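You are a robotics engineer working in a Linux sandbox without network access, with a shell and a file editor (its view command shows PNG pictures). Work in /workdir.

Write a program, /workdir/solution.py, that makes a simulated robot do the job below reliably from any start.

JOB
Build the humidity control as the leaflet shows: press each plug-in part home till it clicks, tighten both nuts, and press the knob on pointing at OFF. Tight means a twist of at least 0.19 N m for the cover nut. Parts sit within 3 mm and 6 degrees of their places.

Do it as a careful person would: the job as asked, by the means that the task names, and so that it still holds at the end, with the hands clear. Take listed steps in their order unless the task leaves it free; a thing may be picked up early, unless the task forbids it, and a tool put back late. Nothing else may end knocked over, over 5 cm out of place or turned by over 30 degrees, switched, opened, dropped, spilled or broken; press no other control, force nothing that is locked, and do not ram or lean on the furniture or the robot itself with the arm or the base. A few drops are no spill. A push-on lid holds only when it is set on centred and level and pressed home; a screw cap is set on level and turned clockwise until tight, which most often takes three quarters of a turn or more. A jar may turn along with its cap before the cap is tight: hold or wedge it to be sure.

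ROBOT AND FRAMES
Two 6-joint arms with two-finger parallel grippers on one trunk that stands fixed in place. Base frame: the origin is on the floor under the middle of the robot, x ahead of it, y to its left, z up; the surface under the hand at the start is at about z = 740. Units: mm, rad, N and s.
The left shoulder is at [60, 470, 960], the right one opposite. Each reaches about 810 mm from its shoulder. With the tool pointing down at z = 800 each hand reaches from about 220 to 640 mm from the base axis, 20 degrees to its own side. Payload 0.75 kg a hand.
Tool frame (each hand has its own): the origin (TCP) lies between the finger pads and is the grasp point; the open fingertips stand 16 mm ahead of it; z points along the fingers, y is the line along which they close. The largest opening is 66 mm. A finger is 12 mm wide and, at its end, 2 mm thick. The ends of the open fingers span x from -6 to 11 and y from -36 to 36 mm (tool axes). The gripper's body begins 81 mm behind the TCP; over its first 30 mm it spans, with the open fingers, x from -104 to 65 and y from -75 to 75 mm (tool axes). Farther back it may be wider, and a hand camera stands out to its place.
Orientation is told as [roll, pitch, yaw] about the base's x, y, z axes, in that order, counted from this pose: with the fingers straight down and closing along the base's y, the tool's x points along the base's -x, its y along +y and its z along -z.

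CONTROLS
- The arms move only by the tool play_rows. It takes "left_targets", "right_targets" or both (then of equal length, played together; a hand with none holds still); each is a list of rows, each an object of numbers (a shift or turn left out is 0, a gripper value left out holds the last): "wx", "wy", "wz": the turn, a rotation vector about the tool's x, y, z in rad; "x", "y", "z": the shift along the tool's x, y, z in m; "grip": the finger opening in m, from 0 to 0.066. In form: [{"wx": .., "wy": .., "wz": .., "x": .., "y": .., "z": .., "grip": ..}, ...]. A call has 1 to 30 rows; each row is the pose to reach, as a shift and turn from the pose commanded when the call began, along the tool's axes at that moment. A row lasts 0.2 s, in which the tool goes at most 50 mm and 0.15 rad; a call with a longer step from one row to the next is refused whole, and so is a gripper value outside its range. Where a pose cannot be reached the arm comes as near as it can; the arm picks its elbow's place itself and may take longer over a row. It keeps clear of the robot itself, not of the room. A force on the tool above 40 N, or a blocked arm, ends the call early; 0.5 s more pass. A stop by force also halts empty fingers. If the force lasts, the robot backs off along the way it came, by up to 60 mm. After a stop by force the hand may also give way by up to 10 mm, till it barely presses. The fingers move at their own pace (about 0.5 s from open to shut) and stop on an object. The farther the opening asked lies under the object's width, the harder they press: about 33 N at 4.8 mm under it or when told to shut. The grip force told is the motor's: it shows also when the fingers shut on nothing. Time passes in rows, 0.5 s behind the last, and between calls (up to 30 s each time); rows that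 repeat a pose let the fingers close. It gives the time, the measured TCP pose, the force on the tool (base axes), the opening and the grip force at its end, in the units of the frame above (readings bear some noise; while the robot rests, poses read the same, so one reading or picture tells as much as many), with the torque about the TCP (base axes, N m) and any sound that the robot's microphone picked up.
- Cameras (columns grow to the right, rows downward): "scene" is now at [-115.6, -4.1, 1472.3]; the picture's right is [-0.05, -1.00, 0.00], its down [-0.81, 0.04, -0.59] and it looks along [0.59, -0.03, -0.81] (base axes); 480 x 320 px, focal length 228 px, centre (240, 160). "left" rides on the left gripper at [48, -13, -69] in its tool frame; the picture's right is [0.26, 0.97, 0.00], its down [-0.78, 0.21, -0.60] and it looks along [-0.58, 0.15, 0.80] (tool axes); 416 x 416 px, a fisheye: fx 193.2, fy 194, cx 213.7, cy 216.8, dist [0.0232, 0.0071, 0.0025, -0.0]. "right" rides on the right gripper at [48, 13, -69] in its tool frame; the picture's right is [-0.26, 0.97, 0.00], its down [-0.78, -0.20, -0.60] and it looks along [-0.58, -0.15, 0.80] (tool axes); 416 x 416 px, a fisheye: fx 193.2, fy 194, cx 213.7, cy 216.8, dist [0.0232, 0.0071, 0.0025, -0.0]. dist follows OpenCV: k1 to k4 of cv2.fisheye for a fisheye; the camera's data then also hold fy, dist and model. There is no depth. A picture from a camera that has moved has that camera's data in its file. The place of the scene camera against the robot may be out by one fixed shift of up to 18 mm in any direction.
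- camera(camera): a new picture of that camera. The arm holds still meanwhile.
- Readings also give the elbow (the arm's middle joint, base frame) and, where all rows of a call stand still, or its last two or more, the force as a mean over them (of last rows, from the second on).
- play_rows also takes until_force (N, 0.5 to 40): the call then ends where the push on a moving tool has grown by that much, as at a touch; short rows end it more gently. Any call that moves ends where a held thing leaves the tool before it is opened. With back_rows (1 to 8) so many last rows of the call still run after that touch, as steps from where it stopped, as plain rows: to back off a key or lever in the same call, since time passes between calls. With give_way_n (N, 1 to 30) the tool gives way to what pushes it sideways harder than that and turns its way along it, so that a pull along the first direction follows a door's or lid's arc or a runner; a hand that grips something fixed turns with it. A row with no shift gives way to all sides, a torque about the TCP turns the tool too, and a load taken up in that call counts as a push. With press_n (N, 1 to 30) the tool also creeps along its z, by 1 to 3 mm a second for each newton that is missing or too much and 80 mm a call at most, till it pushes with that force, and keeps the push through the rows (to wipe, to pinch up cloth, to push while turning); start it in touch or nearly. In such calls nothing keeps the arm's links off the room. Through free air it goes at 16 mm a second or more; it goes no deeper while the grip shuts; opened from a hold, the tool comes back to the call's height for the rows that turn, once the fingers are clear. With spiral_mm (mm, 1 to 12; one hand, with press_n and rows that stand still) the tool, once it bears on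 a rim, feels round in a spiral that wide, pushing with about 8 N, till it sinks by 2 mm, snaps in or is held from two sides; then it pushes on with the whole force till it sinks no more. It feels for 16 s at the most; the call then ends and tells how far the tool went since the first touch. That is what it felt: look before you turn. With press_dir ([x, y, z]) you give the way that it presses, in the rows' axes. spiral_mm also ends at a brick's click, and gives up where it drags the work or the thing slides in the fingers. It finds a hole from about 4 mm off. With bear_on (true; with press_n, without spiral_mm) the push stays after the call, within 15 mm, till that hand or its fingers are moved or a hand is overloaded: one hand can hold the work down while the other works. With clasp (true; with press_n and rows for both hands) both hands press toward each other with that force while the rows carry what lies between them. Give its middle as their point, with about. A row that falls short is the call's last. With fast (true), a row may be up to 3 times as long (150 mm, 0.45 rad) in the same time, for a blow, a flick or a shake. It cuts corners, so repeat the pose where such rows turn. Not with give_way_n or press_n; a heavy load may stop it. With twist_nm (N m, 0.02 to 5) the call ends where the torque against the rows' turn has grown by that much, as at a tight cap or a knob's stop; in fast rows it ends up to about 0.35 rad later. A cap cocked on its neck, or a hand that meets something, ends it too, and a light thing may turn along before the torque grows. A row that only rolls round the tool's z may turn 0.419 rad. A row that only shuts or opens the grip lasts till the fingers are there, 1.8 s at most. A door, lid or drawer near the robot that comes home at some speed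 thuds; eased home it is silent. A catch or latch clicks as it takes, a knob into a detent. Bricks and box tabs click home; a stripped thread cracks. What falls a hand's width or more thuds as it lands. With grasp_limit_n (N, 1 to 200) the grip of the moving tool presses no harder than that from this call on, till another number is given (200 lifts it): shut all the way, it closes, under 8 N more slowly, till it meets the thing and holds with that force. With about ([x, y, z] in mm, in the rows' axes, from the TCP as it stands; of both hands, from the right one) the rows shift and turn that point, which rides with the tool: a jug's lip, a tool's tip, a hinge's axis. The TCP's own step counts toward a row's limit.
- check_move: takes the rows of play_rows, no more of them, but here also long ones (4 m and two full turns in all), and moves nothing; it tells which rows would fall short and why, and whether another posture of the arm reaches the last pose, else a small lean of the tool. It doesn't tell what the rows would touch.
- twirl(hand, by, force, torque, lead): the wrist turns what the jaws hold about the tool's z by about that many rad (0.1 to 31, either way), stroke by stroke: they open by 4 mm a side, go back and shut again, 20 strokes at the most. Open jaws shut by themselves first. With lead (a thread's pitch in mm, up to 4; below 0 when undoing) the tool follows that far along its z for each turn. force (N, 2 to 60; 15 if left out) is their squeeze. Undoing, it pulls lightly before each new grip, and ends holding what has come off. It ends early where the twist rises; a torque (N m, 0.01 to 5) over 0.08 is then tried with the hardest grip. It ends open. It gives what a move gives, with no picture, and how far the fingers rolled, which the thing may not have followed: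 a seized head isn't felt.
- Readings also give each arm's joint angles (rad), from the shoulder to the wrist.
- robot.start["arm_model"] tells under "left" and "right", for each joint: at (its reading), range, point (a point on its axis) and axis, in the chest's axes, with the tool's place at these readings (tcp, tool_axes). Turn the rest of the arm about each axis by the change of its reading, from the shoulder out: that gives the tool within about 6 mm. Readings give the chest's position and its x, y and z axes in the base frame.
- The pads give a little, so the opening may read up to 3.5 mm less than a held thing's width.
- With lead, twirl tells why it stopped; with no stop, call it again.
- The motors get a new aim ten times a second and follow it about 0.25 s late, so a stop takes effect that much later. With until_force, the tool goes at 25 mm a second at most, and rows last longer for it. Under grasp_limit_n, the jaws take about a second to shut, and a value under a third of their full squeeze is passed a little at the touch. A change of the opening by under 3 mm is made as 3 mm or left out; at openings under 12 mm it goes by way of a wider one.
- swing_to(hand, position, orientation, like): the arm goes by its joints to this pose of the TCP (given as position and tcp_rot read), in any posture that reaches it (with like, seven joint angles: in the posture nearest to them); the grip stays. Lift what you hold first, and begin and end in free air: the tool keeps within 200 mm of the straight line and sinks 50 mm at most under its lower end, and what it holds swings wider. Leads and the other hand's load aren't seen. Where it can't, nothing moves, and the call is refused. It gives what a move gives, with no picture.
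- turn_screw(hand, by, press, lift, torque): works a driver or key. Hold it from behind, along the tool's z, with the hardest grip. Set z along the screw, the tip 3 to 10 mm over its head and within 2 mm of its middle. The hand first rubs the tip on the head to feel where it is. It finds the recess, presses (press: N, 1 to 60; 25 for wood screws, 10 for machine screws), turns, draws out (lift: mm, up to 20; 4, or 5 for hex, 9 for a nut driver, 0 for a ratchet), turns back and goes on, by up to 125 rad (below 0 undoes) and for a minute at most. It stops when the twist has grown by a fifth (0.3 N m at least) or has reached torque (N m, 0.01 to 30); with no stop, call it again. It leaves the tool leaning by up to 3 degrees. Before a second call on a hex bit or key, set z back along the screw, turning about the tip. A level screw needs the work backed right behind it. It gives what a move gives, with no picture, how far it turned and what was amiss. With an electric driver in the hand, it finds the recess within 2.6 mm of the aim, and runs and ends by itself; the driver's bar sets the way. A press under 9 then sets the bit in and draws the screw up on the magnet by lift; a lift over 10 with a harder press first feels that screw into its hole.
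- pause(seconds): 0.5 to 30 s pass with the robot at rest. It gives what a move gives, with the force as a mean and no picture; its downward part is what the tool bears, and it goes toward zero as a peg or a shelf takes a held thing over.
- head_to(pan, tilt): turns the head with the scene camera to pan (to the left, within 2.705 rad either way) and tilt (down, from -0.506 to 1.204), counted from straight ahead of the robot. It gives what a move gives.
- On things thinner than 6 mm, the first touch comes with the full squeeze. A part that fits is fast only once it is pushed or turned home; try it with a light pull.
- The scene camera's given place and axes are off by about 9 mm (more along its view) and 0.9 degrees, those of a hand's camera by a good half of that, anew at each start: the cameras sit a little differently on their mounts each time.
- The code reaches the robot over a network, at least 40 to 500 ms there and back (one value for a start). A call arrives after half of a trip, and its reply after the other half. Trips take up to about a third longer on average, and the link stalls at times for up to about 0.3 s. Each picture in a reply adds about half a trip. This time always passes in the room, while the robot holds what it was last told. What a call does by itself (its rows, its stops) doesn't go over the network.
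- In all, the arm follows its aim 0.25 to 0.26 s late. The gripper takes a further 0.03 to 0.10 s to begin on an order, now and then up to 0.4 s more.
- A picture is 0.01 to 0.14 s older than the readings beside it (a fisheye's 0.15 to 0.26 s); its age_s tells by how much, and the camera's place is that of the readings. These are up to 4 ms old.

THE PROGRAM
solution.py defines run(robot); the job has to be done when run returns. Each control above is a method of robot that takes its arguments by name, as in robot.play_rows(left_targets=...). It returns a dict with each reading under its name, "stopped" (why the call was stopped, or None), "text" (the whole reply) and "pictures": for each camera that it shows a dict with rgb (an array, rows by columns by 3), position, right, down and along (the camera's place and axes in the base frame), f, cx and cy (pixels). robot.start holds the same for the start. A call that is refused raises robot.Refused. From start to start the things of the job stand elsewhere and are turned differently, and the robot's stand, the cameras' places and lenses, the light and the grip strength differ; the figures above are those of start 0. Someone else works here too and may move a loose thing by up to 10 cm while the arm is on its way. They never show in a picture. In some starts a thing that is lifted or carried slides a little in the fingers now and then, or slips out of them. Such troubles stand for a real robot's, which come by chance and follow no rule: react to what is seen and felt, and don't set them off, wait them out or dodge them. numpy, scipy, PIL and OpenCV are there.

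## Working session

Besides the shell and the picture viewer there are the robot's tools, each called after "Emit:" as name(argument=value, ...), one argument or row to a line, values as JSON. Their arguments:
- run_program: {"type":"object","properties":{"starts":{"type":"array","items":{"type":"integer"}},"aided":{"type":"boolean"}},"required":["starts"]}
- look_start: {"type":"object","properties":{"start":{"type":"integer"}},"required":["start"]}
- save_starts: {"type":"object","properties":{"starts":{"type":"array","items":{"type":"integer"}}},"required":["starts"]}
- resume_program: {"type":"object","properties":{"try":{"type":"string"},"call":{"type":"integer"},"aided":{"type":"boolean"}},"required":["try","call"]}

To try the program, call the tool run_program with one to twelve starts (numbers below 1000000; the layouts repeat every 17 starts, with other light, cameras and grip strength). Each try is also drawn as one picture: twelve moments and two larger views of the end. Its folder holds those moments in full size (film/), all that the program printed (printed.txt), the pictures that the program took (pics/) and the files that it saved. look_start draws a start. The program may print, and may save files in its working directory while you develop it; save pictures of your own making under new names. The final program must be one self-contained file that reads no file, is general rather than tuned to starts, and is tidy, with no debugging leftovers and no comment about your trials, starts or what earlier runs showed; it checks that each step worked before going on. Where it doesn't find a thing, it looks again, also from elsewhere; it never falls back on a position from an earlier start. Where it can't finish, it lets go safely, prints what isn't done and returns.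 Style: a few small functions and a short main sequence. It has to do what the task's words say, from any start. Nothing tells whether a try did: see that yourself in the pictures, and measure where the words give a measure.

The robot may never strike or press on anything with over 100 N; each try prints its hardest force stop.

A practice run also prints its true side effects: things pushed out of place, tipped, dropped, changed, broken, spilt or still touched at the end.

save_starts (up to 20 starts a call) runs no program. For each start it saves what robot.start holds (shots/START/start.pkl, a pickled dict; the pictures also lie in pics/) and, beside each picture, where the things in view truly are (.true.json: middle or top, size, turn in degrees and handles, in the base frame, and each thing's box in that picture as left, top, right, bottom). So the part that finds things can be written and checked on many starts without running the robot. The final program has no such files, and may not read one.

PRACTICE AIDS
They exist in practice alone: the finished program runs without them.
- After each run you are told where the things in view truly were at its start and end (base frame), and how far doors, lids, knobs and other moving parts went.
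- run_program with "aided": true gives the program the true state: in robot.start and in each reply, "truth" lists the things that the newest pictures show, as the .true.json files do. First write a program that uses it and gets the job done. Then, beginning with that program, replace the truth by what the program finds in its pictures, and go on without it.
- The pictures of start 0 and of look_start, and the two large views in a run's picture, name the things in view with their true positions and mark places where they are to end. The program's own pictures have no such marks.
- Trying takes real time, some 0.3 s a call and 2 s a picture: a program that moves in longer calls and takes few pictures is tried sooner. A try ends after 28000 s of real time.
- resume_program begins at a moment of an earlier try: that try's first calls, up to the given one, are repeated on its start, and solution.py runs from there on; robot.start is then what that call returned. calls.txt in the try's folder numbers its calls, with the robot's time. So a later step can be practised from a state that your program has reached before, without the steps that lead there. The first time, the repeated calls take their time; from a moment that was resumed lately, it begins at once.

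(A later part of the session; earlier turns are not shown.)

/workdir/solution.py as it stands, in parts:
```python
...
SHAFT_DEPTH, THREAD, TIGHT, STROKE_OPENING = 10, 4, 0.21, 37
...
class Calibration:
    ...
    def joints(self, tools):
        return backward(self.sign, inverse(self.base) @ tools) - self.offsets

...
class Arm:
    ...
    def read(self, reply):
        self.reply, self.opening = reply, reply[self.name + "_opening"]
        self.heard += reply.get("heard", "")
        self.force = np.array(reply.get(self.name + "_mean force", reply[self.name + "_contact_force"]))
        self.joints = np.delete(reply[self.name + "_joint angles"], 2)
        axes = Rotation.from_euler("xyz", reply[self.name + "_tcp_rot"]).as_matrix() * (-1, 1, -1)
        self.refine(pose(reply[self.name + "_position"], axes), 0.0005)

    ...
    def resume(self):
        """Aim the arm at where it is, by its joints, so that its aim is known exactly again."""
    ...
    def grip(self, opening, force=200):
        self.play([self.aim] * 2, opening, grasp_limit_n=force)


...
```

```bash
cd /workdir && grep -nE "def |TIGHT|twist" solution.py | sed -n 1,260p | grep -iE "nut|twist|tight|screw|main|run"; tail -60 runs/058_start688/calls.txt | cut -c1-260
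```

```text
5:puts a part down for another grasp where one does not do. Clicks, heights and the twist tell whether a step worked.
53:def twisted(p, twist, pivot=None):
54:    """The pose turned by twist[3:] about the pivot (its own origin if none) and shifted by twist[:3]."""
56:    axes = turn(twist[3:])
57:    return pose(pivot - axes @ pivot + twist[:3], axes) @ p
61:    """The twist that takes p to the goal."""
68:    twist = difference(a, b)
69:    return np.linalg.norm(twist[..., :3], axis=-1), np.degrees(np.linalg.norm(twist[..., 3:], axis=-1))
220:SHAFT_DEPTH, THREAD, TIGHT, STROKE_OPENING = 10, 4, 0.21, 37
280:def nut_shape():
415:    """For the edge points of all views: their motion (px) per twist of the group, offsets and clearness."""
434:    """The twist, of many drawn from the prior, under which most edge points fall on colour steps."""
453:            twist = best_guess(*evidence, prior, drift, r / 5) if r == reach and r > 7 else np.zeros(6)
454:            twist = self._settle(*evidence, prior, drift, twist, np.geomspace(r / 2.5, max(r / 8, 0.6), 10))
455:            self.motion = twisted(self.motion, twist, pivot + drift[:3])
456:            drift = drift + twist
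459:    def _settle(self, motion, offsets, clear, prior, drift, twist, widths):
461:            moved = motion @ twist
467:            twist = twist + np.linalg.solve(self.information + prior, pull - prior @ (drift + twist))
468:        self.score, self.count = agreement(offsets, clear, motion @ twist, 0.8).max(1).mean(), len(motion)
469:        return twist
477:        view.camera = twisted(expected, draw)
551:        """Go on from what has been learnt, after the kit board has slid by about that twist."""
555:        return twisted(self.given_base, values[:6], np.zeros(3)), values[6:12], twisted(self.given_mount, values[12:])
824:        hold = twisted(hold, np.r_[0, 0, 0, np.cross(hold[:3, :3] @ self.face(hold[1, :3]), Y)], PINCH)
990:    poses = [twisted(part.pose, np.r_[0, 0, h, 0, 0, np.radians(s)], part.centre) for s, h in zip(skew, high)]
1005:    twist, share = difference(end, start), np.linspace(0, 1, 21)[:, None]
1009:    spins = twist[3:], twist[3:] - 2 * np.pi * unit(twist[3:])
1011:        places = start[:3, 3] + share ** lag * twist[:3] + arch * (bow * inward + rise * Z)
1451:            holds = [twisted(before @ pose(-slide * Z), np.radians([0, 0, 0, 0, swing, 0]), PINCH)
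1824:def best_stroke(bench, nut):
1839:    """Grip the nut, turn it along a path of joint angles and let go; returns whether it met the full twist."""
1846:        arm.play(np.minimum(start + path[1:] - path[0], HIGHEST - 0.002), twist_nm=TIGHT, **options)
1847:    stopped, twist = arm.reply["stopped"], arm.reply[arm.name + "_wrist_torque"][2]
1851:    return "torque" in (stopped or "") or twist > TIGHT + WRIST_FRICTION
1854:def tighten(bench, nut):
1855:    """Turn a nut clockwise, stroke by stroke, till a fresh grip meets the full twist at once."""
1966:def fit_nut(bench, nut):
1997:def run(robot):
957 1611.9 s play_rows
958 1613.2 s play_rows
959 1614.3 s play_rows
960 1615.2 s swing_to
961 1616.4 s play_rows
962 1617.3 s play_rows
963 1618.6 s play_rows
964 1621.4 s play_rows
965 1622.7 s play_rows
966 1623.6 s swing_to
967 1624.7 s play_rows
968 1625.8 s play_rows
969 1627.1 s play_rows
970 1628.4 s play_rows
971 1632.0 s play_rows
972 1633.2 s play_rows
973 1633.3 s camera
974 1635.3 s play_rows
975 1636.4 s play_rows
976 1637.5 s play_rows
977 1638.4 s play_rows
978 1639.3 s play_rows
979 1640.6 s play_rows
980 1642.1 s play_rows
981 1644.0 s play_rows
982 1644.2 s camera
983 1646.3 s play_rows
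984 1648.7 s play_rows
985 1649.8 s play_rows
986 1650.0 s camera
987 1652.8 s play_rows
988 1653.7 s play_rows
989 1654.6 s play_rows
990 1655.4 s play_rows
991 1656.5 s play_rows
992 1657.6 s play_rows
993 1658.5 s play_rows
994 1658.7 s camera
995 1659.9 s play_rows
996 1660.8 s play_rows
997 1661.6 s play_rows
998 1662.5 s play_rows
999 1663.4 s play_rows
1000 1666.1 s play_rows
1001 1668.0 s play_rows
1002 1669.9 s play_rows
1003 1671.8 s play_rows
1004 1673.7 s play_rows
1005 1676.4 s play_rows
1006 1677.7 s play_rows
1007 1678.8 s play_rows
1008 1680.3 s play_rows
1009 1681.6 s play_rows
1010 1683.7 s play_rows
1011 1684.6 s play_rows
1012 1684.8 s camera
1013 1689.3 s play_rows
1014 1690.3 s play_rows
1015 1690.5 s camera
1016 1694.8 s play_rows
```

```bash
cd /workdir && sed -n 1820,1885p solution.py; sed -n 1960,2010p solution.py; for d in runs/058_start*; do echo "== $d"; grep -v ": done" $d/printed.txt; tail -1 $d/calls.txt; done
```

```text
    nut.pose, nut.fitted, nut.information = goal, True, spread((0.3, 0.3, 3), 0.3)
    withdraw(arm, RELEASE_GAP + 3)


def best_stroke(bench, nut):
    """The arm, and its tool poses round the nut, that make the easiest long clockwise stroke."""
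    ways, relief, options = grasps([(Y, None, Z * 8.5, 0)], np.arange(-45, 46, 5))[0], bench.relief(nut), []
    tools = nut.pose @ pose(axes=about(-Z, np.radians(np.arange(0, 660, 6)))) @ ways[:, None]
    for arm, arc in itertools.product(bench.arms, tools):
        jumps = np.abs(np.diff(arm.model.joints(arc), axis=0)).max(1) > 0.3
        costs = posture_cost(arm, arc, rise=25) + np.r_[np.where(jumps, np.inf, 0), 0]
        costs[costs < 5] += arm.hand.crowding(relief, arc[costs < 5], STROKE_OPENING)
        costs += 1 + 0.2 * bench.is_parked(arm)
        options += [(costs[first:first + count].mean() / count, arm, arc[first:first + count])
                    for first in range(60) for count in (10, 16, 22, 28, 37, 46)]
    return min(options, key=lambda option: option[0])[1:]


def stroke(arm, path, **options):
    """Grip the nut, turn it along a path of joint angles and let go; returns whether it met the full twist."""
    arm.grip(0)
    if not 19 < arm.opening < 27:
        raise Setback("the fingers missed the nut")
    start = arm.aim.copy()
    start[1] = arm.joints[1] + arm.leads(arm.joints)[1, 1] + 0.004  # the shoulder bears down, so the nut is not lifted
    with contextlib.suppress(Setback):
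        arm.play(np.minimum(start + path[1:] - path[0], HIGHEST - 0.002), twist_nm=TIGHT, **options)
    stopped, twist = arm.reply["stopped"], arm.reply[arm.name + "_wrist_torque"][2]
    arm.grip(STROKE_OPENING)
    if stopped:
        arm.resume()
    return "torque" in (stopped or "") or twist > TIGHT + WRIST_FRICTION


def tighten(bench, nut):
    """Turn a nut clockwise, stroke by stroke, till a fresh grip meets the full twist at once."""
    arm, arc = best_stroke(bench, nut)
    bench.travel(arm, lifted(arc[0], 25), STROKE_OPENING)
    bench.confirm(nut, bench.look(arm))
    arm.step(lifted(arc[0], 8))
    arm.step(arc[0])
    path, lead, firm = arm.joints_for(arc), arm.leads(arm.joints).mean(0), False
    for _ in range(14 * 60 // len(arc)):
        if not arm.settle(arc[0], 1.4, 3):
            continue
        was_firm = firm
        firm = stroke(arm, path[:10]) if was_firm else stroke(arm, path[::3], fast=True)
        if firm and was_firm:
            return withdraw(arm, 2)
        reached = np.linalg.norm(path - arm.joints, axis=1).argmin()
        arm.play(path[:max(reached, 1):3][::-1] + lead, fast=True)
        lead = lead + 0.7 * (path[0] - arm.joints)
    raise Setback(f"the {nut.name} did not get tight")


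# ---------------------------------------------------------------- the job

def recover(bench):
    """Get the hands clear after a setback, with the load if there still is one and it has not clicked in."""
    for arm in bench.arms:
        if arm.load:
            arm.load.pose, arm.load.fitted = arm.tool @ arm.hold, "snap" in arm.heard
            if arm.load.fitted or arm.opening < (arm.width - 2.5 if arm.load.small else 3):
                arm.load = None
        if not bench.is_parked(arm):
            with contextlib.suppress(Setback):
        return move_toward(bench, part, part.seat @ part.twins, lower)
    if not verify(bench, part):
        raise Setback(f"the {part.name} does not sit at its place")
    return True


def fit_nut(bench, nut):
    on_stud = np.hypot(*(nut.centre - nut.seat[:3, 3])[:2]) < 7 and nut.centre[2] < STUD_TOP + 3.5
    if bench.holder(nut) or not on_stud:
        return move_toward(bench, nut, nut.seat @ nut.twins, set_on)
    nut.pose, nut.fitted = nut.seat, True
    tighten(bench, nut)
    return True


def verify(bench, part):
    """Look from two sides whether a part sits at its seat."""
    part.fitted = False
    views = bench.views_of(part.centre, 2)
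    if bench.refit(part, views, spread(2, (0.3, 0.3, 5) if part.small else 2)) > 0.45 and part.is_seated():
        part.pose, part.fitted = part.seat, True
    return part.fitted


def finish(bench):
    """Put down what is still held, and draw both arms back."""
    for arm in bench.arms:
        for _ in range(3):
            try:
                if arm.load:
                    let_go(bench, arm)
                bench.park(arm)
                break
            except Setback:
                recover(bench)


def run(robot):
    bench = Bench(robot)
    steps = [(bench.pcb, fit_large), *[(part, fit_plug_in) for part in bench.plug_ins], (bench.cover, fit_large),
             *[(nut, fit_nut) for nut in bench.nuts], (bench.knob, fit_knob)]
    for part, _ in steps:
        if part.small:
            persist(bench, part, make_reachable)
    while steps and persist(bench, *steps[0]):
        print(f"{steps.pop(0)[0].name}: done")
    with contextlib.suppress(Setback):
        if not steps and not verify(bench, bench.knob):
            print("The knob is on, but it may not point at OFF.")
    finish(bench)
    print("Not done: " + ", ".join(part.name for part, _ in steps) if steps else "The humidity control is built.")
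== runs/058_start680
left nut: the fingers missed the nut
left nut: the left nut is not where it was
left nut: the left nut slid in the fingers
left nut: the left nut is not where it was
The humidity control is built.
1208 1857.2 s play_rows
== runs/058_start681
The humidity control is built.
973 1681.0 s play_rows
== runs/058_start682
circuit board: the circuit board did not go down
red fuse: the red fuse slid in the fingers
The humidity control is built.
1080 1759.1 s play_rows
== runs/058_start683
cover: the right arm was stopped: stopped in row 5 (right hand): the held thing left the tool; the commanded pose is now the measured one
knob: the knob slid in the fingers
knob: the knob slid in the fingers
The humidity control is built.
1487 2300.6 s play_rows
== runs/058_start685
sensor: the sensor is not where it was
The humidity control is built.
1137 1893.0 s play_rows
== runs/058_start686
blue plug: the blue plug is not where it was
The humidity control is built.
995 1555.4 s play_rows
== runs/058_start688
The humidity control is built.
1016 1694.8 s play_rows
== runs/058_start689
grey plug: the grey plug slipped out
grey plug: the grey plug is not where it was
grey plug: the grey plug slid in the fingers
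The humidity control is built.
1078 1766.5 s play_rows
== runs/058_start690
grey plug: the grey plug slid in the fingers
grey plug: the grey plug slid in the fingers
The humidity control is built.
1075 1917.7 s play_rows
== runs/058_start692
green plug: the green plug did not go in
green plug: the green plug did not go in
green plug: the green plug did not go in
blue plug: the blue plug did not go in
blue plug: the blue plug is not where it was
The humidity control is built.
1576 2499.0 s play_rows
== runs/058_start694
left nut: the left nut slid in the fingers
left nut: the left nut did not go in
The humidity control is built.
1061 1801.4 s play_rows
== runs/058_start695
second relay: the second relay is not where it was
The humidity control is built.
1382 2607.2 s play_rows
```

```bash
cd /workdir && grep -n "WRIST_FRICTION" solution.py && python3 - <<'E'
s=open('bak/solution_058.py').read()
old='''    arm.grip(STROKE_OPENING)
    if stopped:
        arm.resume()
'''
new='''    print("STROKE", arm.name, "fast" if options else "slow", "twist", twist, "z", arm.reply[arm.name + "_position"][2], "roll", round(float(arm.joints[-1] - start[-1]), 2), "of", round(float(path[-1][-1] - path[0][-1]), 2), "|", stopped)
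'''+old
assert s.count(old)==1
open('solution.py','w').write(s.replace(old,new))
E
python3 -m py_compile solution.py && echo ok
```

```text
492:STIFFNESS, WRIST_FRICTION = np.array([100, 250, 290, 80, 80, 10]), 0.1
1851:    return "torque" in (stopped or "") or twist > TIGHT + WRIST_FRICTION
ok
```

Emit:
run_program(
  starts=[701,704,708,713],
)

```text
start 701: the program ran to its end; ended at 1753 s after 1163 calls; force stops 0; side effects: none; picture: runs/059_start701/film.png
truly, at the start (base frame, mm): circuit board middle [540.0, 195.0, 796.0], turned -90.0 degrees; control cover middle [540.0, -315.0, 783.0], turned -90.0 degrees; plug-in relay middle [378.0, 304.0, 763.0], turned 33.0 degrees; plug-in relay middle [645.0, 213.0, 757.0], turned -7.0 degrees; purple fuse middle [436.0, 68.0, 756.0], turned 12.0 degrees; red fuse middle [444.0, 170.0, 756.0], turned -133.0 degrees; humidity sensor middle [404.0, 30.0, 759.0], turned -79.0 degrees; green terminal plug middle [340.0, -203.0, 758.0], turned 173.0 degrees; orange terminal plug middle [327.0, -92.0, 758.0], turned -95.0 degrees; blue terminal plug middle [314.0, -320.0, 758.0], turned 18.0 degrees; grey terminal plug middle [333.0, -155.0, 758.0], turned 123.0 degrees; cover nut middle [430.0, -418.0, 758.0], turned 25.0 degrees; cover nut middle [313.0, -416.0, 758.0], turned -122.0 degrees; control knob middle [375.0, -60.0, 762.0], turned -20.0 degrees; control kit board middle [470.0, -60.0, 750.0], turned -90.0 degrees; control case middle [515.0, -60.0, 787.0], turned -90.0 degrees
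truly, at the end (base frame, mm): circuit board middle [515.0, -60.0, 800.0], turned -90.0 degrees; control cover middle [515.0, -59.0, 791.0], turned -90.0 degrees; cover nut middle [515.0, 27.0, 817.0], turned 115.0 degrees; control knob middle [515.0, -60.0, 834.0], turned -89.0 degrees
2.21 | None
STROKE left fast twist 0.03 z 827.8 roll -2.21 of -2.21 | None
STROKE left fast twist 0.02 z 827.4 roll -2.21 of -2.21 | None
STROKE left fast twist 0.05 z 826.4 roll -2.2 of -2.21 | None
STROKE left fast twist 0.08 z 825.4 roll -2.2 of -2.21 | None
STROKE left fast twist 0.11 z 826.6 roll -2.21 of -2.21 | None
STROKE left fast twist 0.08 z 825.2 roll -2.22 of -2.21 | None
STROKE left fast twist 0.05 z 826.5 roll -2.21 of -2.21 | None
STROKE left fast twist 0.04 z 826.0 roll -2.2 of -2.21 | None
STROKE left fast twist 0.03 z 826.4 roll -2.21 of -2.21 | None
STROKE left fast twist 0.07 z 827.2 roll -2.21 of -2.21 | None
STROKE left fast twist 0.04 z 826.9 roll -2.21 of -2.21 | None
STROKE left fast twist 0.07 z 826.1 roll -2.21 of -2.21 | None
STROKE left fast twist 0.1 z 825.7 roll -2.21 of -2.21 | None
STROKE left fast twist 0.06 z 825.2 roll -2.21 of -2.21 | None
STROKE left fast twist 0.02 z 826.5 roll -2.22 of -2.21 | None
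STROKE left fast twist 0.02 z 826.3 roll -2.21 of -2.21 | None
STROKE left fast twist 0.05 z 827.3 roll -2.21 of -2.21 | None
STROKE left fast twist 0.04 z 826.4 roll -2.21 of -2.21 | None
STROKE left fast twist -0.02 z 826.2 roll -2.21 of -2.21 | None
STROKE left fast twist 0.12 z 826.3 roll -2.2 of -2.21 | None
STROKE left fast twist -0.24 z 829.2 roll -0.82 of -2.21 | stopped in row 3 (left hand): the torque grew by the amount asked; the commanded pose is now the measured one
STROKE left slow twist -0.38 z 826.7 roll -1.04 of -1.4 | stopped in row 9 (left hand): the torque grew by the amount asked; the commanded pose is now the measured one
left nut: done
STROKE right fast twist 0.01 z 828.3 roll 4.7 of 4.7 | None
STROKE right fast twist 0.06 z 828.6 roll 4.7 of 4.7 | None
STROKE right fast twist 0.04 z 828.8 roll 4.7 of 4.7 | None
STROKE right fast twist 0.01 z 828.4 roll 4.69 of 4.7 | None
STROKE right fast twist -0.01 z 829.1 roll 4.7 of 4.7 | None
STROKE right fast twist -0.03 z 828.5 roll 4.69 of 4.7 | None
STROKE right fast twist 0.0 z 830.1 roll 4.69 of 4.7 | None
STROKE right fast twist 0.01 z 829.3 roll 4.69 of 4.7 | None
STROKE right fast twist -0.23 z 828.9 roll 1.21 of 4.7 | stopped in row 5 (right hand): the torque grew by the amount asked; the commanded pose is now the measured one
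STROKE right slow twist -0.31 z 828.7 roll 0.52 of 0.94 | stopped in row 7 (right hand): the torque grew by the amount asked; the commanded pose is now the measured one
right nut: done
knob: done
The humidity control is built.

start 704: the program ran to its end; ended at 2301 s after 1250 calls; force stops 0; side effects: none; picture: runs/059_start704/film.png
truly, at the start (base frame, mm): circuit board middle [590.0, 295.0, 796.0], turned -90.0 degrees; control cover middle [620.0, -240.0, 783.0], turned 86.0 degrees; plug-in relay middle [370.0, 448.0, 757.0], turned 80.0 degrees; plug-in relay middle [496.0, 368.0, 763.0], turned -71.0 degrees; purple fuse middle [416.0, 157.0, 756.0], turned 99.0 degrees; red fuse middle [522.0, 441.0, 744.0], turned 157.0 degrees; humidity sensor middle [455.0, 86.0, 759.0], turned 158.0 degrees; green terminal plug middle [372.0, -176.0, 758.0], turned -66.0 degrees; orange terminal plug middle [352.0, -25.0, 754.0], turned 54.0 degrees; blue terminal plug middle [393.0, -231.0, 758.0], turned 107.0 degrees; grey terminal plug middle [374.0, -93.0, 758.0], turned -102.0 degrees; cover nut middle [470.0, -250.0, 758.0], turned 91.0 degrees; cover nut middle [355.0, -358.0, 747.0], turned -90.0 degrees; control knob middle [446.0, 20.0, 762.0], turned -85.0 degrees; control kit board middle [520.0, 40.0, 750.0], turned -90.0 degrees; control case middle [565.0, 40.0, 787.0], turned -90.0 degrees
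truly, at the end (base frame, mm): control cover middle [566.0, 41.0, 791.0], turned -90.0 degrees; cover nut middle [566.0, -45.0, 817.0], turned 135.0 degrees; cover nut middle [566.0, 127.0, 817.0], turned -4.0 degrees; control knob middle [565.0, 41.0, 834.0], turned -90.0 degrees
2.83 | None
STROKE left fast twist 0.02 z 831.8 roll -2.83 of -2.83 | None
STROKE left fast twist 0.06 z 827.6 roll -2.82 of -2.83 | None
STROKE left fast twist 0.03 z 832.4 roll -2.84 of -2.83 | None
STROKE left fast twist 0.11 z 832.2 roll -2.82 of -2.83 | None
STROKE left fast twist -0.08 z 832.3 roll -0.95 of -2.83 | stopped in row 4 (left hand): the torque grew by the amount asked; the commanded pose is now the measured one
STROKE left slow twist -0.31 z 834.6 roll -0.14 of -1.09 | stopped in row 4 (left hand): the torque grew by the amount asked; the commanded pose is now the measured one
left nut: done
STROKE right fast twist 0.01 z 835.0 roll 2.52 of 2.53 | None
STROKE right fast twist 0.06 z 831.4 roll 2.52 of 2.53 | None
STROKE right fast twist 0.16 z 829.7 roll 2.51 of 2.53 | None
STROKE right fast twist 0.03 z 833.8 roll 2.53 of 2.53 | None
STROKE right fast twist 0.0 z 834.0 roll 2.53 of 2.53 | None
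STROKE right fast twist 0.07 z 831.1 roll 2.52 of 2.53 | None
STROKE right fast twist 0.01 z 833.3 roll 2.52 of 2.53 | None
STROKE right fast twist 0.07 z 831.3 roll 2.53 of 2.53 | None
STROKE right fast twist 0.03 z 833.5 roll 2.53 of 2.53 | None
STROKE right fast twist 0.11 z 832.1 roll 2.52 of 2.53 | None
STROKE right fast twist 0.03 z 833.0 roll 2.53 of 2.53 | None
STROKE right fast twist 0.01 z 833.5 roll 2.52 of 2.53 | None
STROKE right fast twist 0.03 z 834.3 roll 2.52 of 2.53 | None
STROKE right fast twist 0.07 z 832.3 roll 2.53 of 2.53 | None
STROKE right fast twist 0.14 z 833.9 roll 2.53 of 2.53 | None
STROKE right fast twist 0.02 z 832.5 roll 2.52 of 2.53 | None
STROKE right fast twist 0.02 z 833.3 roll 2.52 of 2.53 | None
STROKE right fast twist 0.03 z 833.6 roll 2.53 of 2.53 | None
STROKE right fast twist 0.03 z 832.8 roll 2.52 of 2.53 | None
STROKE right fast twist 0.05 z 830.7 roll 2.53 of 2.53 | None
STROKE right fast twist 0.06 z 832.4 roll 2.52 of 2.53 | None
STROKE right fast twist 0.06 z 831.9 roll 2.53 of 2.53 | None
STROKE right fast twist 0.05 z 833.3 roll 2.52 of 2.53 | None
STROKE right fast twist 0.09 z 833.0 roll 2.52 of 2.53 | None
STROKE right fast twist -0.34 z 832.9 roll 1.82 of 2.53 | stopped in row 4 (right hand): the torque grew by the amount asked; the commanded pose is now the measured one
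STROKE right slow twist -0.34 z 827.5 roll 0.27 of 1.73 | stopped in row 4 (right hand): the torque grew by the amount asked; the commanded pose is now the measured one
right nut: done
knob: done
The humidity control is built.

start 708: the program ran to its end; ended at 1838 s after 1160 calls; force stops 0; side effects: none; picture: runs/059_start708/film.png
truly, at the start (base frame, mm): circuit board middle [590.0, 245.0, 796.0], turned -90.0 degrees; control cover middle [590.0, -265.0, 783.0], turned -90.0 degrees; plug-in relay middle [461.0, 198.0, 763.0], turned 10.0 degrees; plug-in relay middle [376.0, 146.0, 763.0], turned -90.0 degrees; purple fuse middle [475.0, 138.0, 756.0], turned 67.0 degrees; red fuse middle [494.0, 292.0, 756.0], turned 96.0 degrees; humidity sensor middle [448.0, 40.0, 759.0], turned -128.0 degrees; green terminal plug middle [361.0, -229.0, 758.0], turned 138.0 degrees; orange terminal plug middle [375.0, -100.0, 758.0], turned 46.0 degrees; blue terminal plug middle [338.0, -311.0, 753.0], turned -81.0 degrees; grey terminal plug middle [451.0, -124.0, 758.0], turned -95.0 degrees; cover nut middle [478.0, -346.0, 758.0], turned 116.0 degrees; cover nut middle [420.0, -353.0, 758.0], turned 165.0 degrees; control knob middle [446.0, -3.0, 762.0], turned -24.0 degrees; control kit board middle [520.0, -10.0, 750.0], turned -90.0 degrees; control case middle [565.0, -10.0, 787.0], turned -90.0 degrees
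truly, at the end (base frame, mm): control cover middle [565.0, -10.0, 791.0], turned -90.0 degrees; cover nut middle [565.0, -96.0, 817.0], turned -37.0 degrees; cover nut middle [565.0, 76.0, 817.0], turned 66.0 degrees; control knob middle [564.0, -9.0, 834.0], turned -91.0 degrees
e
STROKE left fast twist -0.09 z 826.2 roll -2.36 of -2.35 | None
STROKE left fast twist 0.01 z 824.4 roll -2.35 of -2.35 | None
STROKE left fast twist -0.04 z 825.2 roll -2.36 of -2.35 | None
STROKE left fast twist 0.05 z 826.2 roll -2.36 of -2.35 | None
STROKE left fast twist 0.06 z 825.8 roll -2.36 of -2.35 | None
STROKE left fast twist 0.03 z 824.1 roll -2.37 of -2.35 | None
STROKE left fast twist 0.05 z 823.5 roll -2.36 of -2.35 | None
STROKE left fast twist 0.07 z 824.8 roll -2.37 of -2.35 | None
STROKE left fast twist 0.03 z 824.0 roll -2.36 of -2.35 | None
STROKE left fast twist 0.06 z 826.2 roll -2.36 of -2.35 | None
STROKE left fast twist 0.06 z 824.8 roll -2.37 of -2.35 | None
STROKE left fast twist 0.08 z 824.8 roll -2.35 of -2.35 | None
STROKE left fast twist -0.32 z 824.8 roll -1.35 of -2.35 | stopped in row 4 (left hand): the torque grew by the amount asked; the commanded pose is now the measured one
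STROKE left slow twist -0.25 z 833.7 roll -0.14 of -1.53 | stopped in row 3 (left hand): the torque grew by the amount asked; the commanded pose is now the measured one
left nut: done
STROKE right fast twist 0.11 z 833.3 roll 2.87 of 2.85 | None
STROKE right fast twist 0.05 z 834.0 roll 2.86 of 2.85 | None
STROKE right fast twist 0.0 z 835.0 roll 2.86 of 2.85 | None
STROKE right fast twist 0.06 z 839.4 roll 2.87 of 2.85 | None
STROKE right fast twist 0.07 z 835.9 roll 2.86 of 2.85 | None
STROKE right fast twist 0.01 z 836.8 roll 2.87 of 2.85 | None
STROKE right fast twist 0.01 z 835.9 roll 2.86 of 2.85 | None
STROKE right fast twist 0.04 z 841.4 roll 2.86 of 2.85 | None
STROKE right fast twist 0.03 z 838.0 roll 2.86 of 2.85 | None
STROKE right fast twist 0.01 z 835.1 roll 2.87 of 2.85 | None
STROKE right fast twist 0.03 z 838.0 roll 2.86 of 2.85 | None
STROKE right fast twist 0.09 z 838.7 roll 2.86 of 2.85 | None
STROKE right fast twist 0.03 z 837.6 roll 2.86 of 2.85 | None
STROKE right fast twist 0.02 z 846.7 roll 2.85 of 2.85 | None
STROKE right fast twist 0.04 z 834.7 roll 2.87 of 2.85 | None
STROKE right fast twist 0.03 z 835.6 roll 2.86 of 2.85 | None
STROKE right fast twist -0.31 z 835.7 roll 2.73 of 2.85 | stopped in row 7 (right hand): the torque grew by the amount asked; the commanded pose is now the measured one
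STROKE right slow twist -0.15 z 826.7 roll 0.34 of 0.98 | stopped in row 7 (right hand): the torque grew by the amount asked; the commanded pose is now the measured one
right nut: done
knob: done
The humidity control is built.

start 713: the program ran to its end; ended at 1653 s after 921 calls; force stops 0; side effects: none; picture: runs/059_start713/film.png
truly, at the start (base frame, mm): circuit board middle [540.0, 195.0, 796.0], turned -90.0 degrees; control cover middle [566.0, -323.0, 783.0], turned 86.0 degrees; plug-in relay middle [332.0, 187.0, 763.0], turned 33.0 degrees; plug-in relay middle [381.0, 296.0, 763.0], turned 3.0 degrees; purple fuse middle [428.0, -60.0, 756.0], turned -59.0 degrees; red fuse middle [437.0, 273.0, 756.0], turned 157.0 degrees; humidity sensor middle [403.0, 65.0, 759.0], turned -81.0 degrees; green terminal plug middle [318.0, -285.0, 758.0], turned -13.0 degrees; orange terminal plug middle [326.0, -128.0, 758.0], turned 66.0 degrees; blue terminal plug middle [400.0, -309.0, 758.0], turned -97.0 degrees; grey terminal plug middle [335.0, -241.0, 758.0], turned -91.0 degrees; cover nut middle [439.0, -453.0, 747.0], turned 100.0 degrees; cover nut middle [297.0, -385.0, 749.0], turned 0.0 degrees; control knob middle [375.0, -60.0, 762.0], turned -20.0 degrees; control kit board middle [470.0, -60.0, 750.0], turned -90.0 degrees; control case middle [515.0, -60.0, 787.0], turned -90.0 degrees
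truly, at the end (base frame, mm): circuit board middle [515.0, -61.0, 800.0], turned -90.0 degrees; control cover middle [515.0, -60.0, 791.0], turned -90.0 degrees; cover nut middle [515.0, -146.0, 817.0], turned -5.0 degrees; cover nut middle [515.0, 26.0, 817.0], turned 172.0 degrees; control knob middle [515.0, -61.0, 834.0], turned -85.0 degrees
 board: done
red fuse: done
purple fuse: done
sensor: done
first relay: done
second relay: done
green plug: done
orange plug: the orange plug is not where it was
orange plug: done
blue plug: done
grey plug: the right arm fell short
grey plug: done
cover: done
STROKE left fast twist 0.07 z 833.2 roll -2.88 of -2.88 | None
STROKE left fast twist 0.08 z 831.9 roll -2.88 of -2.88 | None
STROKE left fast twist 0.15 z 836.9 roll -2.89 of -2.88 | None
STROKE left fast twist 0.1 z 835.6 roll -2.88 of -2.88 | None
STROKE left fast twist 0.09 z 835.2 roll -2.89 of -2.88 | None
STROKE left fast twist 0.02 z 835.7 roll -2.88 of -2.88 | None
STROKE left fast twist 0.02 z 834.1 roll -2.88 of -2.88 | None
STROKE left fast twist 0.03 z 834.2 roll -2.88 of -2.88 | None
STROKE left fast twist 0.03 z 835.5 roll -2.88 of -2.88 | None
STROKE left fast twist 0.05 z 836.0 roll -2.88 of -2.88 | None
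STROKE left fast twist 0.02 z 834.1 roll -2.89 of -2.88 | None
STROKE left fast twist 0.02 z 835.6 roll -2.89 of -2.88 | None
STROKE left fast twist 0.01 z 835.1 roll -2.89 of -2.88 | None
STROKE left fast twist 0.11 z 835.2 roll -2.88 of -2.88 | None
STROKE left fast twist 0.01 z 834.7 roll -2.88 of -2.88 | None
STROKE left fast twist 0.08 z 835.8 roll -2.88 of -2.88 | None
STROKE left fast twist -0.36 z 834.7 roll -2.44 of -2.88 | stopped in row 6 (left hand): the torque grew by the amount asked; the commanded pose is now the measured one
STROKE left slow twist -0.21 z 832.9 roll -0.05 of -1.08 | stopped in row 3 (left hand): the torque grew by the amount asked; the commanded pose is now the measured one
left nut: done
STROKE right fast twist 0.01 z 832.7 roll 4.69 of 4.7 | None
STROKE right fast twist 0.06 z 833.0 roll 4.69 of 4.7 | None
STROKE right fast twist 0.07 z 833.9 roll 4.69 of 4.7 | None
STROKE right fast twist 0.02 z 831.8 roll 4.7 of 4.7 | None
STROKE right fast twist 0.04 z 833.2 roll 4.69 of 4.7 | None
STROKE right fast twist 0.06 z 832.9 roll 4.7 of 4.7 | None
STROKE right fast twist 0.04 z 833.2 roll 4.7 of 4.7 | None
STROKE right fast twist 0.06 z 833.1 roll 4.69 of 4.7 | None
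STROKE right fast twist -0.24 z 832.5 roll 1.31 of 4.7 | stopped in row 5 (right hand): the torque grew by the amount asked; the commanded pose is now the measured one
STROKE right slow twist -0.15 z 833.1 roll 0.16 of 0.95 | stopped in row 3 (right hand): the torque grew by the amount asked; the commanded pose is now the measured one
right nut: done
knob: done
The humidity control is built.
```

```bash
cd /workdir && cp bak/solution_058.py solution.py && ls -lt dev | head -60; ls bak | tail -30; grep -lE "twist_nm" dev/* bak/* 2>/dev/null | head -40; for d in runs/059_*; do echo == $d; grep -vE "STROKE|: done" $d/printed.txt; done
```

```text
total 1635096
-rw-r--r-- 1 agent agent        676 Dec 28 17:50 t95.py
drwxr-xr-x 2 agent agent       4096 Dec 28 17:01 __pycache__
-rw-r--r-- 1 agent agent        247 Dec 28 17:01 x30.py
-rw-r--r-- 1 agent agent        527 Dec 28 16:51 t94.py
-rw-r--r-- 1 agent agent       1894 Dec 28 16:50 t93.py
-rw-r--r-- 1 agent agent        657 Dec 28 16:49 t92.py
-rw-r--r-- 1 agent agent        865 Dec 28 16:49 t91.py
-rw-r--r-- 1 agent agent       1160 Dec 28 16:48 t90.py
-rw-r--r-- 1 agent agent        231 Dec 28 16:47 x29.py
-rw-r--r-- 1 agent agent        265 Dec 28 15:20 x28.py
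-rw-r--r-- 1 agent agent      10003 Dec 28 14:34 h.py
-rw-r--r-- 1 agent agent        360 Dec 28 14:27 x27.py
-rw-r--r-- 1 agent agent       1068 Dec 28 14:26 x26.py
-rw-r--r-- 1 agent agent        705 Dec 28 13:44 pf.py
-rw-r--r-- 1 agent agent       1281 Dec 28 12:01 x25.py
-rw-r--r-- 1 agent agent        521 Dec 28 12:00 pp.py
-rw-r--r-- 1 agent agent        389 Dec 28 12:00 fin.py
-rw-r--r-- 1 agent agent        725 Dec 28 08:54 x24.py
-rw-r--r-- 1 agent agent        886 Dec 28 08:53 t76.py
-rw-r--r-- 1 agent agent        890 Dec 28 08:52 t74.py
-rw-r--r-- 1 agent agent       1335 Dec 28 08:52 t75.py
-rw-r--r-- 1 agent agent        939 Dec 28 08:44 t73.py
-rw-r--r-- 1 agent agent       1213 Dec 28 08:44 t41.py
-rw-r--r-- 1 agent agent       1022 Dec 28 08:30 t72.py
-rw-r--r-- 1 agent agent        576 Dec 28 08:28 t71.py
-rw-r--r-- 1 agent agent        262 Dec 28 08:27 t70.py
-rw-r--r-- 1 agent agent       1087 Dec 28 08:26 t67.py
-rw-r--r-- 1 agent agent        708 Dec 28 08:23 x23.py
-rw-r--r-- 1 agent agent        311 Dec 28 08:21 t66.py
-rw-r--r-- 1 agent agent        395 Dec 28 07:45 t65.py
-rw-r--r-- 1 agent agent        620 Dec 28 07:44 t64.py
-rw-r--r-- 1 agent agent       1388 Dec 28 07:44 t63.py
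-rw-r--r-- 1 agent agent       2324 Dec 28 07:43 t62.py
-rwxr-xr-x 1 agent agent        207 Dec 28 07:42 st.sh
-rw-r--r-- 1 agent agent        948 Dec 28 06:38 t61.py
-rw-r--r-- 1 agent agent        807 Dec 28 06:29 t60.py
-rw-r--r-- 1 agent agent        293 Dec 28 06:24 x22.py
-rw-r--r-- 1 agent agent        791 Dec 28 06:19 x21.py
-rw-r--r-- 1 agent agent       3648 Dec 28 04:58 x20.py
-rw-r--r-- 1 agent agent        985 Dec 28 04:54 t58.py
-rwxr-xr-x 1 agent agent        293 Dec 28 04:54 lg.sh
-rwxr-xr-x 1 agent agent        218 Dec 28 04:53 ev.sh
-rw-r--r-- 1 agent agent         44 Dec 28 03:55 x19.py
-rw-r--r-- 1 agent agent        619 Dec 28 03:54 t57.py
-rw-r--r-- 1 agent agent        399 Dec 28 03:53 ed.py
-rw-r--r-- 1 agent agent       1114 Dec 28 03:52 t54.py
-rw-r--r-- 1 agent agent        435 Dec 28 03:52 t56.py
-rw-r--r-- 1 agent agent       1200 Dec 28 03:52 t55.py
-rw-r--r-- 1 agent agent        553 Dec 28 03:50 t53.py
-rw-r--r-- 1 agent agent       1440 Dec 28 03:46 t52.py
-rw-r--r-- 1 agent agent        534 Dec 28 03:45 t51.py
-rw-r--r-- 1 agent agent        667 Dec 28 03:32 x18.py
-rw-r--r-- 1 agent agent       1407 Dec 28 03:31 t50.py
-rw-r--r-- 1 agent agent       1491 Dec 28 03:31 t49.py
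-rw-r--r-- 1 agent agent       1122 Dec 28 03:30 t48.py
-rw-r--r-- 1 agent agent        732 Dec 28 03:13 x17.py
-rw-r--r-- 1 agent agent        905 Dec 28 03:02 x16.py
-rw-r--r-- 1 agent agent       1194 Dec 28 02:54 x15.py
-rw-r--r-- 1 agent agent        477 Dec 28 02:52 t47.py
solution_047.py
solution_054.py
solution_058.py
src_w10a
src_w10b
src_w11a
src_w11b
src_w5
src_w7a
src_w8a
src_w9a
src_w9b
dev/x15.py
dev/x16.py
bak/solution_047.py
bak/solution_054.py
bak/solution_058.py
== runs/059_start701
green plug: the green plug did not go in
The humidity control is built.
== runs/059_start704
second relay: the second relay is not where it was
The humidity control is built.
== runs/059_start708
The humidity control is built.
== runs/059_start713
orange plug: the orange plug is not where it was
grey plug: the right arm fell short
The humidity control is built.
```

```bash
cd /workdir && sed -n 485,800p solution.py
```

```text
# ---------------------------------------------------------------- an arm's joints, and how it differs from its readings

UPPER_ARM, FOREARM, HAND, ELBOW_SET = 305.8, 300.0, 199.7, 0.1963
LOWEST = np.array([-3.054, -1.815, 0.36, -3.054, 0.2, -3.054])
HIGHEST = np.array([3.054, 1.2217, 3.107, 3.054, 2.199, 3.054])
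STIFFNESS, WRIST_FRICTION = np.array([100, 250, 290, 80, 80, 10]), 0.1
SLIDES, PUSH_DOUBT = np.eye(18, 6) * (1, 1, 0, 0, 0, 1), np.linalg.inv(spread(8, 1))


def about(axis, angles):
    angles = np.asarray(angles)
    return turn(np.outer(angles, axis)).reshape(*angles.shape, 3, 3)


def forward(sign, joints):
    """Tool poses in the robot's frame for rows of joint angles; sign is 1 for the right arm, -1 for the left."""
    waist, shoulder, elbow, forearm, wrist, roll = np.moveaxis(joints, -1, 0)
    swung = about(Z, sign * waist)
    upper, lower = swung @ about(Y, shoulder + ELBOW_SET), swung @ about(Y, shoulder + elbow)
    axes = lower @ about(Z, sign * forearm) @ about(Y, wrist) @ about(Z, sign * roll)
    reach = UPPER_ARM * upper[..., 2] + FOREARM * lower[..., 2] + HAND * axes[..., 2]
    return pose(reach + (60, -470 * sign, 960), axes)


def backward(sign, tools):
    """Joint angles for tool poses in the robot's frame; out of reach, the elbow's angle is out of its range."""
    axes = tools[..., :3, :3]
    x, y, z = np.moveaxis(tools[..., :3, 3] - HAND * axes[..., 2] - (60, -470 * sign, 960), -1, 0)
    span = np.sqrt(x * x + y * y + z * z)
    waist = np.arctan2(y, x)
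    lift = np.arccos(np.clip((UPPER_ARM ** 2 + span ** 2 - FOREARM ** 2) / (2 * UPPER_ARM * span), -1, 1))
    bend = np.arccos(np.clip((span ** 2 - UPPER_ARM ** 2 - FOREARM ** 2) / (2 * UPPER_ARM * FOREARM), -1, 1))
    upper = np.arctan2(np.hypot(x, y), z) - lift
    cos, sin = np.cos(waist)[..., None], np.sin(waist)[..., None]
    out, side = cos * axes[..., 0, :] + sin * axes[..., 1, :], cos * axes[..., 1, :] - sin * axes[..., 0, :]
    cos, sin = np.cos(upper + bend)[..., None], np.sin(upper + bend)[..., None]
    below, along = cos * out - sin * axes[..., 2, :], sin * out + cos * axes[..., 2, :]
    return np.stack([sign * waist, upper - ELBOW_SET, bend + ELBOW_SET, sign * np.arctan2(side[..., 2], below[..., 2]),
                     np.arccos(np.clip(along[..., 2], -1, 1)), sign * np.arctan2(along[..., 1], -along[..., 0])], -1)


def jacobian(sign, joints):
    return difference(forward(sign, joints + 1e-5 * np.eye(6)), forward(sign, joints)).T / 1e-5


def slack(joints):
    """How far the joint nearest to an end of its range is from that end."""
    return np.minimum(joints - LOWEST, HIGHEST - joints).min(-1)


class Calibration:
    """An arm's true place against the kit board, its joint offsets and its camera's seat, learnt from pictures."""

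    def __init__(self, sign, base, mount):
        self.sign, self.given_base, self.given_mount = sign, base, mount
        doubts = [25, 25, 8, 0.01, 0.01, 0.03, 0.01, 0.01, 0.015, 0.06, 0.04, 0.06, 5, 5, 5, 0.007, 0.007, 0.007]
        self._begin(np.zeros(18), np.diag(doubts) ** 2)

    def _begin(self, values, covariance):
        self.values, self.covariance, self.sightings = values, covariance, []
        self.first_values, self.prior = values, np.linalg.inv(covariance)
        self.base, self.offsets, self.mount = self._unpack(values)

    def follow(self, push):
        """Go on from what has been learnt, after the kit board has slid by about that twist."""
        self._begin(self.values + SLIDES @ push, self.covariance + SLIDES @ PUSH_DOUBT @ SLIDES.T / 9)

    def _unpack(self, values):
        return twisted(self.given_base, values[:6], np.zeros(3)), values[6:12], twisted(self.given_mount, values[12:])

    def tool(self, joints):
        return self.base @ forward(self.sign, joints + self.offsets)

    def joints(self, tools):
        return backward(self.sign, inverse(self.base) @ tools) - self.offsets

    def _cameras(self, values, joints):
        """Camera poses: against the kit board for a row of joint angles, against the fingers for a row of NaN."""
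        base, offsets, mount = self._unpack(values)
        tools = base @ forward(self.sign, np.nan_to_num(joints) + offsets)
        return np.where(np.isnan(joints[:, :1, None]), mount, tools @ mount)

    def _linear(self, joints):
        cameras = self._cameras(self.values, joints)
        nudged = [difference(self._cameras(self.values + 1e-5 * step, joints), cameras) for step in np.eye(18)]
        return cameras, np.stack(nudged, -1) / 1e-5

    def expect(self, joints, pushed):
        """The camera's pose at these joint angles and its covariance, which is wider if the kit board was pushed."""
        [camera], [slopes] = self._linear(joints[None])
        covariance = self.covariance + pushed * SLIDES @ PUSH_DOUBT @ SLIDES.T
        return camera, slopes @ covariance @ slopes.T + np.linalg.inv(spread(0.5, 0.12))

    def learn(self, joints, camera, information):
        trust = np.linalg.inv(np.linalg.inv(information + spread(100, 30)) + np.linalg.inv(spread(0.4, 0.1)))
        self.sightings.append((joints, camera, trust))
        joints, seen, trust = map(np.array, zip(*self.sightings))
        for first in (True, False, False):
            cameras, slopes = self._linear(joints)
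            misses = difference(seen, cameras)
            weights = 1 / (1 + np.einsum("ni,nij,nj->n", misses, trust, misses) / 20)
            weights[-1] = 1 if first else weights[-1]
            pulls = weights[:, None, None] * slopes.transpose(0, 2, 1) @ trust
            self.covariance = np.linalg.inv((pulls @ slopes).sum(0) + self.prior)
            pull = np.einsum("nki,ni->k", pulls, misses) - self.prior @ (self.values - self.first_values)
            self.values = self.values + self.covariance @ pull
        self.base, self.offsets, self.mount = self._unpack(self.values)


# ---------------------------------------------------------------- moving an arm

class Setback(Exception):
    """A step did not go as planned."""


class Arm:
    """One arm. Its joints are soft and stick, so each is aimed past its goal."""

    def __init__(self, robot, name, kit):
        self.robot, self.name, self.sign = robot, name, 1 if name == "right" else -1
        self.heard = ""
        self.read(robot.start)
        self.seat = inverse(forward(self.sign, self.joints)) @ View(robot.start["pictures"][name]).camera
        self.model = Calibration(self.sign, inverse(kit), self.seat)
        self.hand, self.drift = Hand(self.seat[:3, 3]), np.eye(4)
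        self.aim = self.joints
        self.load = self.hold = self.first_hold = self.width = None

    @property
    def tool(self):
        return self.drift @ self.model.tool(self.joints)

    @property
    def shoulder(self):
        return apply(self.model.base, (60, -470 * self.sign, 960))

    def joints_for(self, tools):
        return self.model.joints(inverse(self.drift) @ tools)

    def read(self, reply):
        self.reply, self.opening = reply, reply[self.name + "_opening"]
        self.heard += reply.get("heard", "")
        self.force = np.array(reply.get(self.name + "_mean force", reply[self.name + "_contact_force"]))
        self.joints = np.delete(reply[self.name + "_joint angles"], 2)
        axes = Rotation.from_euler("xyz", reply[self.name + "_tcp_rot"]).as_matrix() * (-1, 1, -1)
        self.refine(pose(reply[self.name + "_position"], axes), 0.0005)

    def order(self, control, **arguments):
        try:
            self.read(control(**arguments))
        except self.robot.Refused as refusal:
            raise Setback(f"the {self.name} arm refused: {refusal}") from None

    def refine(self, tool, joint_error):
        """Sharpen the coarse joint readings with the reading of the tool's pose."""
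        slopes = jacobian(self.sign, self.joints)
        pulls = slopes.T @ spread(0.1, 0.07)
        miss = difference(tool, forward(self.sign, self.joints))
        self.joints = self.joints + np.linalg.solve(pulls @ slopes + np.eye(6) / joint_error ** 2, pulls @ miss)

    def play(self, aims, grips=None, **options):
        """Play rows of aimed joint angles, each with a finger opening if grips are given."""
        for first in range(0, len(aims), 30):
            batch = np.array(aims[first:first + 30])
            steps = inverse(forward(self.sign, self.aim)) @ forward(self.sign, batch)
            table = np.c_[steps[:, :3, 3] / 1000, turn_vector(steps[:, :3, :3])]
            if grips is not None:
                table = np.c_[table, np.clip(np.broadcast_to(grips, len(aims))[first:first + 30], 0, 66) / 1000]
            rows = [dict(zip(("x", "y", "z", "wx", "wy", "wz", "grip"), row)) for row in table.tolist()]
            self.order(self.robot.play_rows, **{self.name + "_targets": rows}, **options)
            self.aim = batch[-1]
            if self.reply["stopped"]:
                self.aim = self.joints
                raise Setback(f"the {self.name} arm was stopped: {self.reply['stopped']}")
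            if "out of reach" in self.reply["text"]:
                self.resume()
                raise Setback(f"the {self.name} arm fell short")

    def between(self, start, end, pace):
        """Joint angles up to the end, so that the tool goes at most pace mm, or 1/300 of that in rad, a row."""
        tools = forward(self.sign, np.linspace(start, end, 21))
        mm, degrees = distance(tools[1:], tools[:-1])
        count = int(np.ceil(20 * max(mm.max(), 300 * np.radians(degrees.max()), 1e-6) / pace))
        return list(np.linspace(start, end, count + 1)[1:])

    def strain(self, joints, force):
        """How far the joints give when the load is pushed straight down with that force."""
        slopes = jacobian(self.sign, joints)
        lever = forward(self.sign, joints)[:3, :3] @ self.hold[:3, 3]
        return -force * (slopes[2] + np.cross(lever, Z) @ slopes[3:]) / 1000 / STIFFNESS

    def leads(self, joints):
        """How far the aim has to lie ahead of each joint, at the least, to move it backward and forward."""
        out = np.hypot(*(forward(self.sign, joints)[:2, 3] - (60, -470 * self.sign))) / 700
        friction = np.array([[-3, -36 * out, -11, -3, -6, -3], [2, -10 * out, -4, 2, 0, 2]]) / 1000
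        return friction + (self.strain(joints, -self.load.weight) if self.load else 0)

    def sweep(self, route, pace=36, grip=None, **options):
        """Go briskly through a list of joint angles."""
        aims = [self.aim] + [np.minimum(joints + self.leads(joints).mean(0), HIGHEST - 0.002) for joints in route]
        self.play([row for a, b in zip(aims, aims[1:]) for row in self.between(a, b, pace)], grip, **options)

    def resume(self):
        """Aim the arm at where it is, by its joints, so that its aim is known exactly again."""
        aim = np.minimum(self.joints + self.leads(self.joints).mean(0), HIGHEST - 0.002)
        tool = forward(self.sign, aim)
        angles = Rotation.from_matrix(tool[:3, :3] * (-1, 1, -1)).as_euler("xyz")
        self.order(self.robot.swing_to, hand=self.name, position=tool[:3, 3].tolist(), orientation=angles.tolist(),
                   like=np.insert(aim, 2, 0).tolist())
        self.aim = aim

    def way_to(self, tool):
        """The joint motion toward a pose nearby; small errors are left to the joints that stick least."""
        size = np.abs(difference(tool, self.tool) * (1, 1, 1, 200, 200, 200)).max()
        damping, way = np.diag(((0.002 + 0.003 * size) * np.array([1, 1, 0.7, 2, 2, 2])) ** -2), np.zeros(6)
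        base_axes = np.kron(np.eye(2), self.model.base[:3, :3])
        for _ in range(3):
            slopes = base_axes @ jacobian(self.sign, self.joints + way + self.model.offsets)
            pulls = slopes.T @ spread((0.25, 0.25, 0.6), 0.4)
            miss = difference(tool, self.drift @ self.model.tool(self.joints + way))
            way = way + np.linalg.solve(pulls @ slopes + damping, pulls @ miss - damping @ way)
        return way

    def step(self, tool, pace=4, grip=None):
        """Go slowly to a pose nearby."""
        way, lead = self.way_to(tool), self.aim - self.joints
        if slack(self.joints + way) < -0.1:
            raise Setback(f"the {self.name} arm cannot reach there")
        behind, ahead = self.leads(self.joints)
        lead = np.select([way < -0.001, way > 0.001], [np.minimum(lead, behind), np.maximum(lead, ahead)], lead)
        aims = np.minimum(self.between(self.joints + lead, self.joints + way + lead, pace), HIGHEST - 0.002)
        self.play(self.between(self.aim, aims[0], 30) + list(aims[1:]), grip)

    def settle(self, tool, within=1.0, tries=4, leeway=1):
        """Step to a pose till it is within so many mm and degrees, and in height within leeway times as many mm.
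        Returns whether it came close."""
        for steps in range(tries + 3):
            miss = difference(tool, self.tool) * (1, 1, 1 / leeway, 57, 57, 57)
            error = np.linalg.norm(miss.reshape(2, 3), axis=1).max() / within
            blocked = steps and miss[2] < 0 and self.force[2] > 14
            if error < (1 if steps < tries else 2.5) or blocked or steps == tries + 2:
                return error < 2.5
            self.step(tool)

    def push(self, force, tool=None):
        """Push the load straight down with that force, from where it is or from a pose of the tool nearby."""
        way = self.strain(self.joints, force) + (0 if tool is None else self.way_to(tool))
        leads = self.leads(self.joints)
        lead = np.select([way < -0.005, way > 0.005], leads, leads.mean(0))
        aim = np.minimum(self.joints + way + lead, HIGHEST - 0.002)
        self.play(self.between(self.aim, aim, 4 if 0 < force < 5 else 10) + [aim] * 4)

    def pull_out(self):
        """Lift the load by the depth of a pocket, giving way sideways where it binds. Returns whether it came up."""
        clear = self.tool[2, 3] + FOOT + 1
        for _ in range(6):
            level = self.tool[2, 3]
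            self.step(shifted(self.tool, 4.5 * Z))
            for _ in range(3):
                if self.tool[2, 3] < level + 2 and np.hypot(*self.force[:2]) > 5:
                    relief = 0.5 * self.force[:2] @ jacobian(self.sign, self.joints)[:2] / 1000 / STIFFNESS
                    self.play([np.minimum(self.aim + relief, HIGHEST - 0.002)] * 3)
            if self.tool[2, 3] > clear:
                return True
        return False

    def seek(self, width):
        """Bear down lightly and feel round for a hole."""
        down = -forward(self.sign, self.aim)[2, :3]
        with contextlib.suppress(Setback):
            self.play([self.aim] * 3, press_n=8, press_dir=down.tolist(), spiral_mm=width)
        self.resume()

    def grip(self, opening, force=200):
        self.play([self.aim] * 2, opening, grasp_limit_n=force)


# ---------------------------------------------------------------- the parts, and the ways to hold them

def grasps(pinches, leans):
    """Tool poses, widths and costs for (closing axis, width, point, cost) pinches, leaning about that axis."""
    tools, widths, costs = [], [], []
    for closing, width, point, cost in pinches:
        down = -X if abs(closing[2]) > 0.5 else -Z
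        along = about(closing, np.radians(leans)) @ down
        axes = np.stack([np.cross(closing, along), np.broadcast_to(closing, along.shape), along], -1)
        tools += list(pose(point - axes @ PINCH, axes))
        widths, costs = widths + [width] * len(leans), costs + [cost] * len(leans)
    return np.array(tools), np.array(widths), np.array(costs)


def round_pinches(diameter, height, cost=0.0, count=24):
    return [(axes[:, 0], diameter, Z * height, cost) for axes in about(Z, np.arange(count) * 2 * np.pi / count)]


class Part:
    """A part: its shape and colour, how it can be held and can lie, where it belongs, and where it is."""

    def __init__(self, name, shape, colour, ways, rests, twins, seat, rise=45, weight=0.0):
        self.name, self.shape, self.colour, self.rise, self.weight = name, shape, colour, rise, weight
        self.grasps, self.widths, self.costs = ways
        self.middle = (shape.corners.min(0) + shape.corners.max(0)) / 2
        self.size = np.ptp(shape.corners, axis=0)
        self.small = bool(self.size.max() < 50)
        self.round = self.small and twins != 2
        self.rests = turn(np.radians(rests))
        self.twins = pose(axes=about(Z, np.arange(twins) * 2 * np.pi / twins))
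        self.skin = skin(shape.solids[:2], 3 if self.small else 6)
        self.underside = self.skin[self.skin[:, 2] < 2]
        self.facets = shape.facets(self.size.max() / 7 if self.small else 12)
        self.seat, self.pose, self.information, self.fitted = pose(CASE_PLACE) @ seat, None, None, False
        self.misses, self.taken_from = [], None

    @property
```

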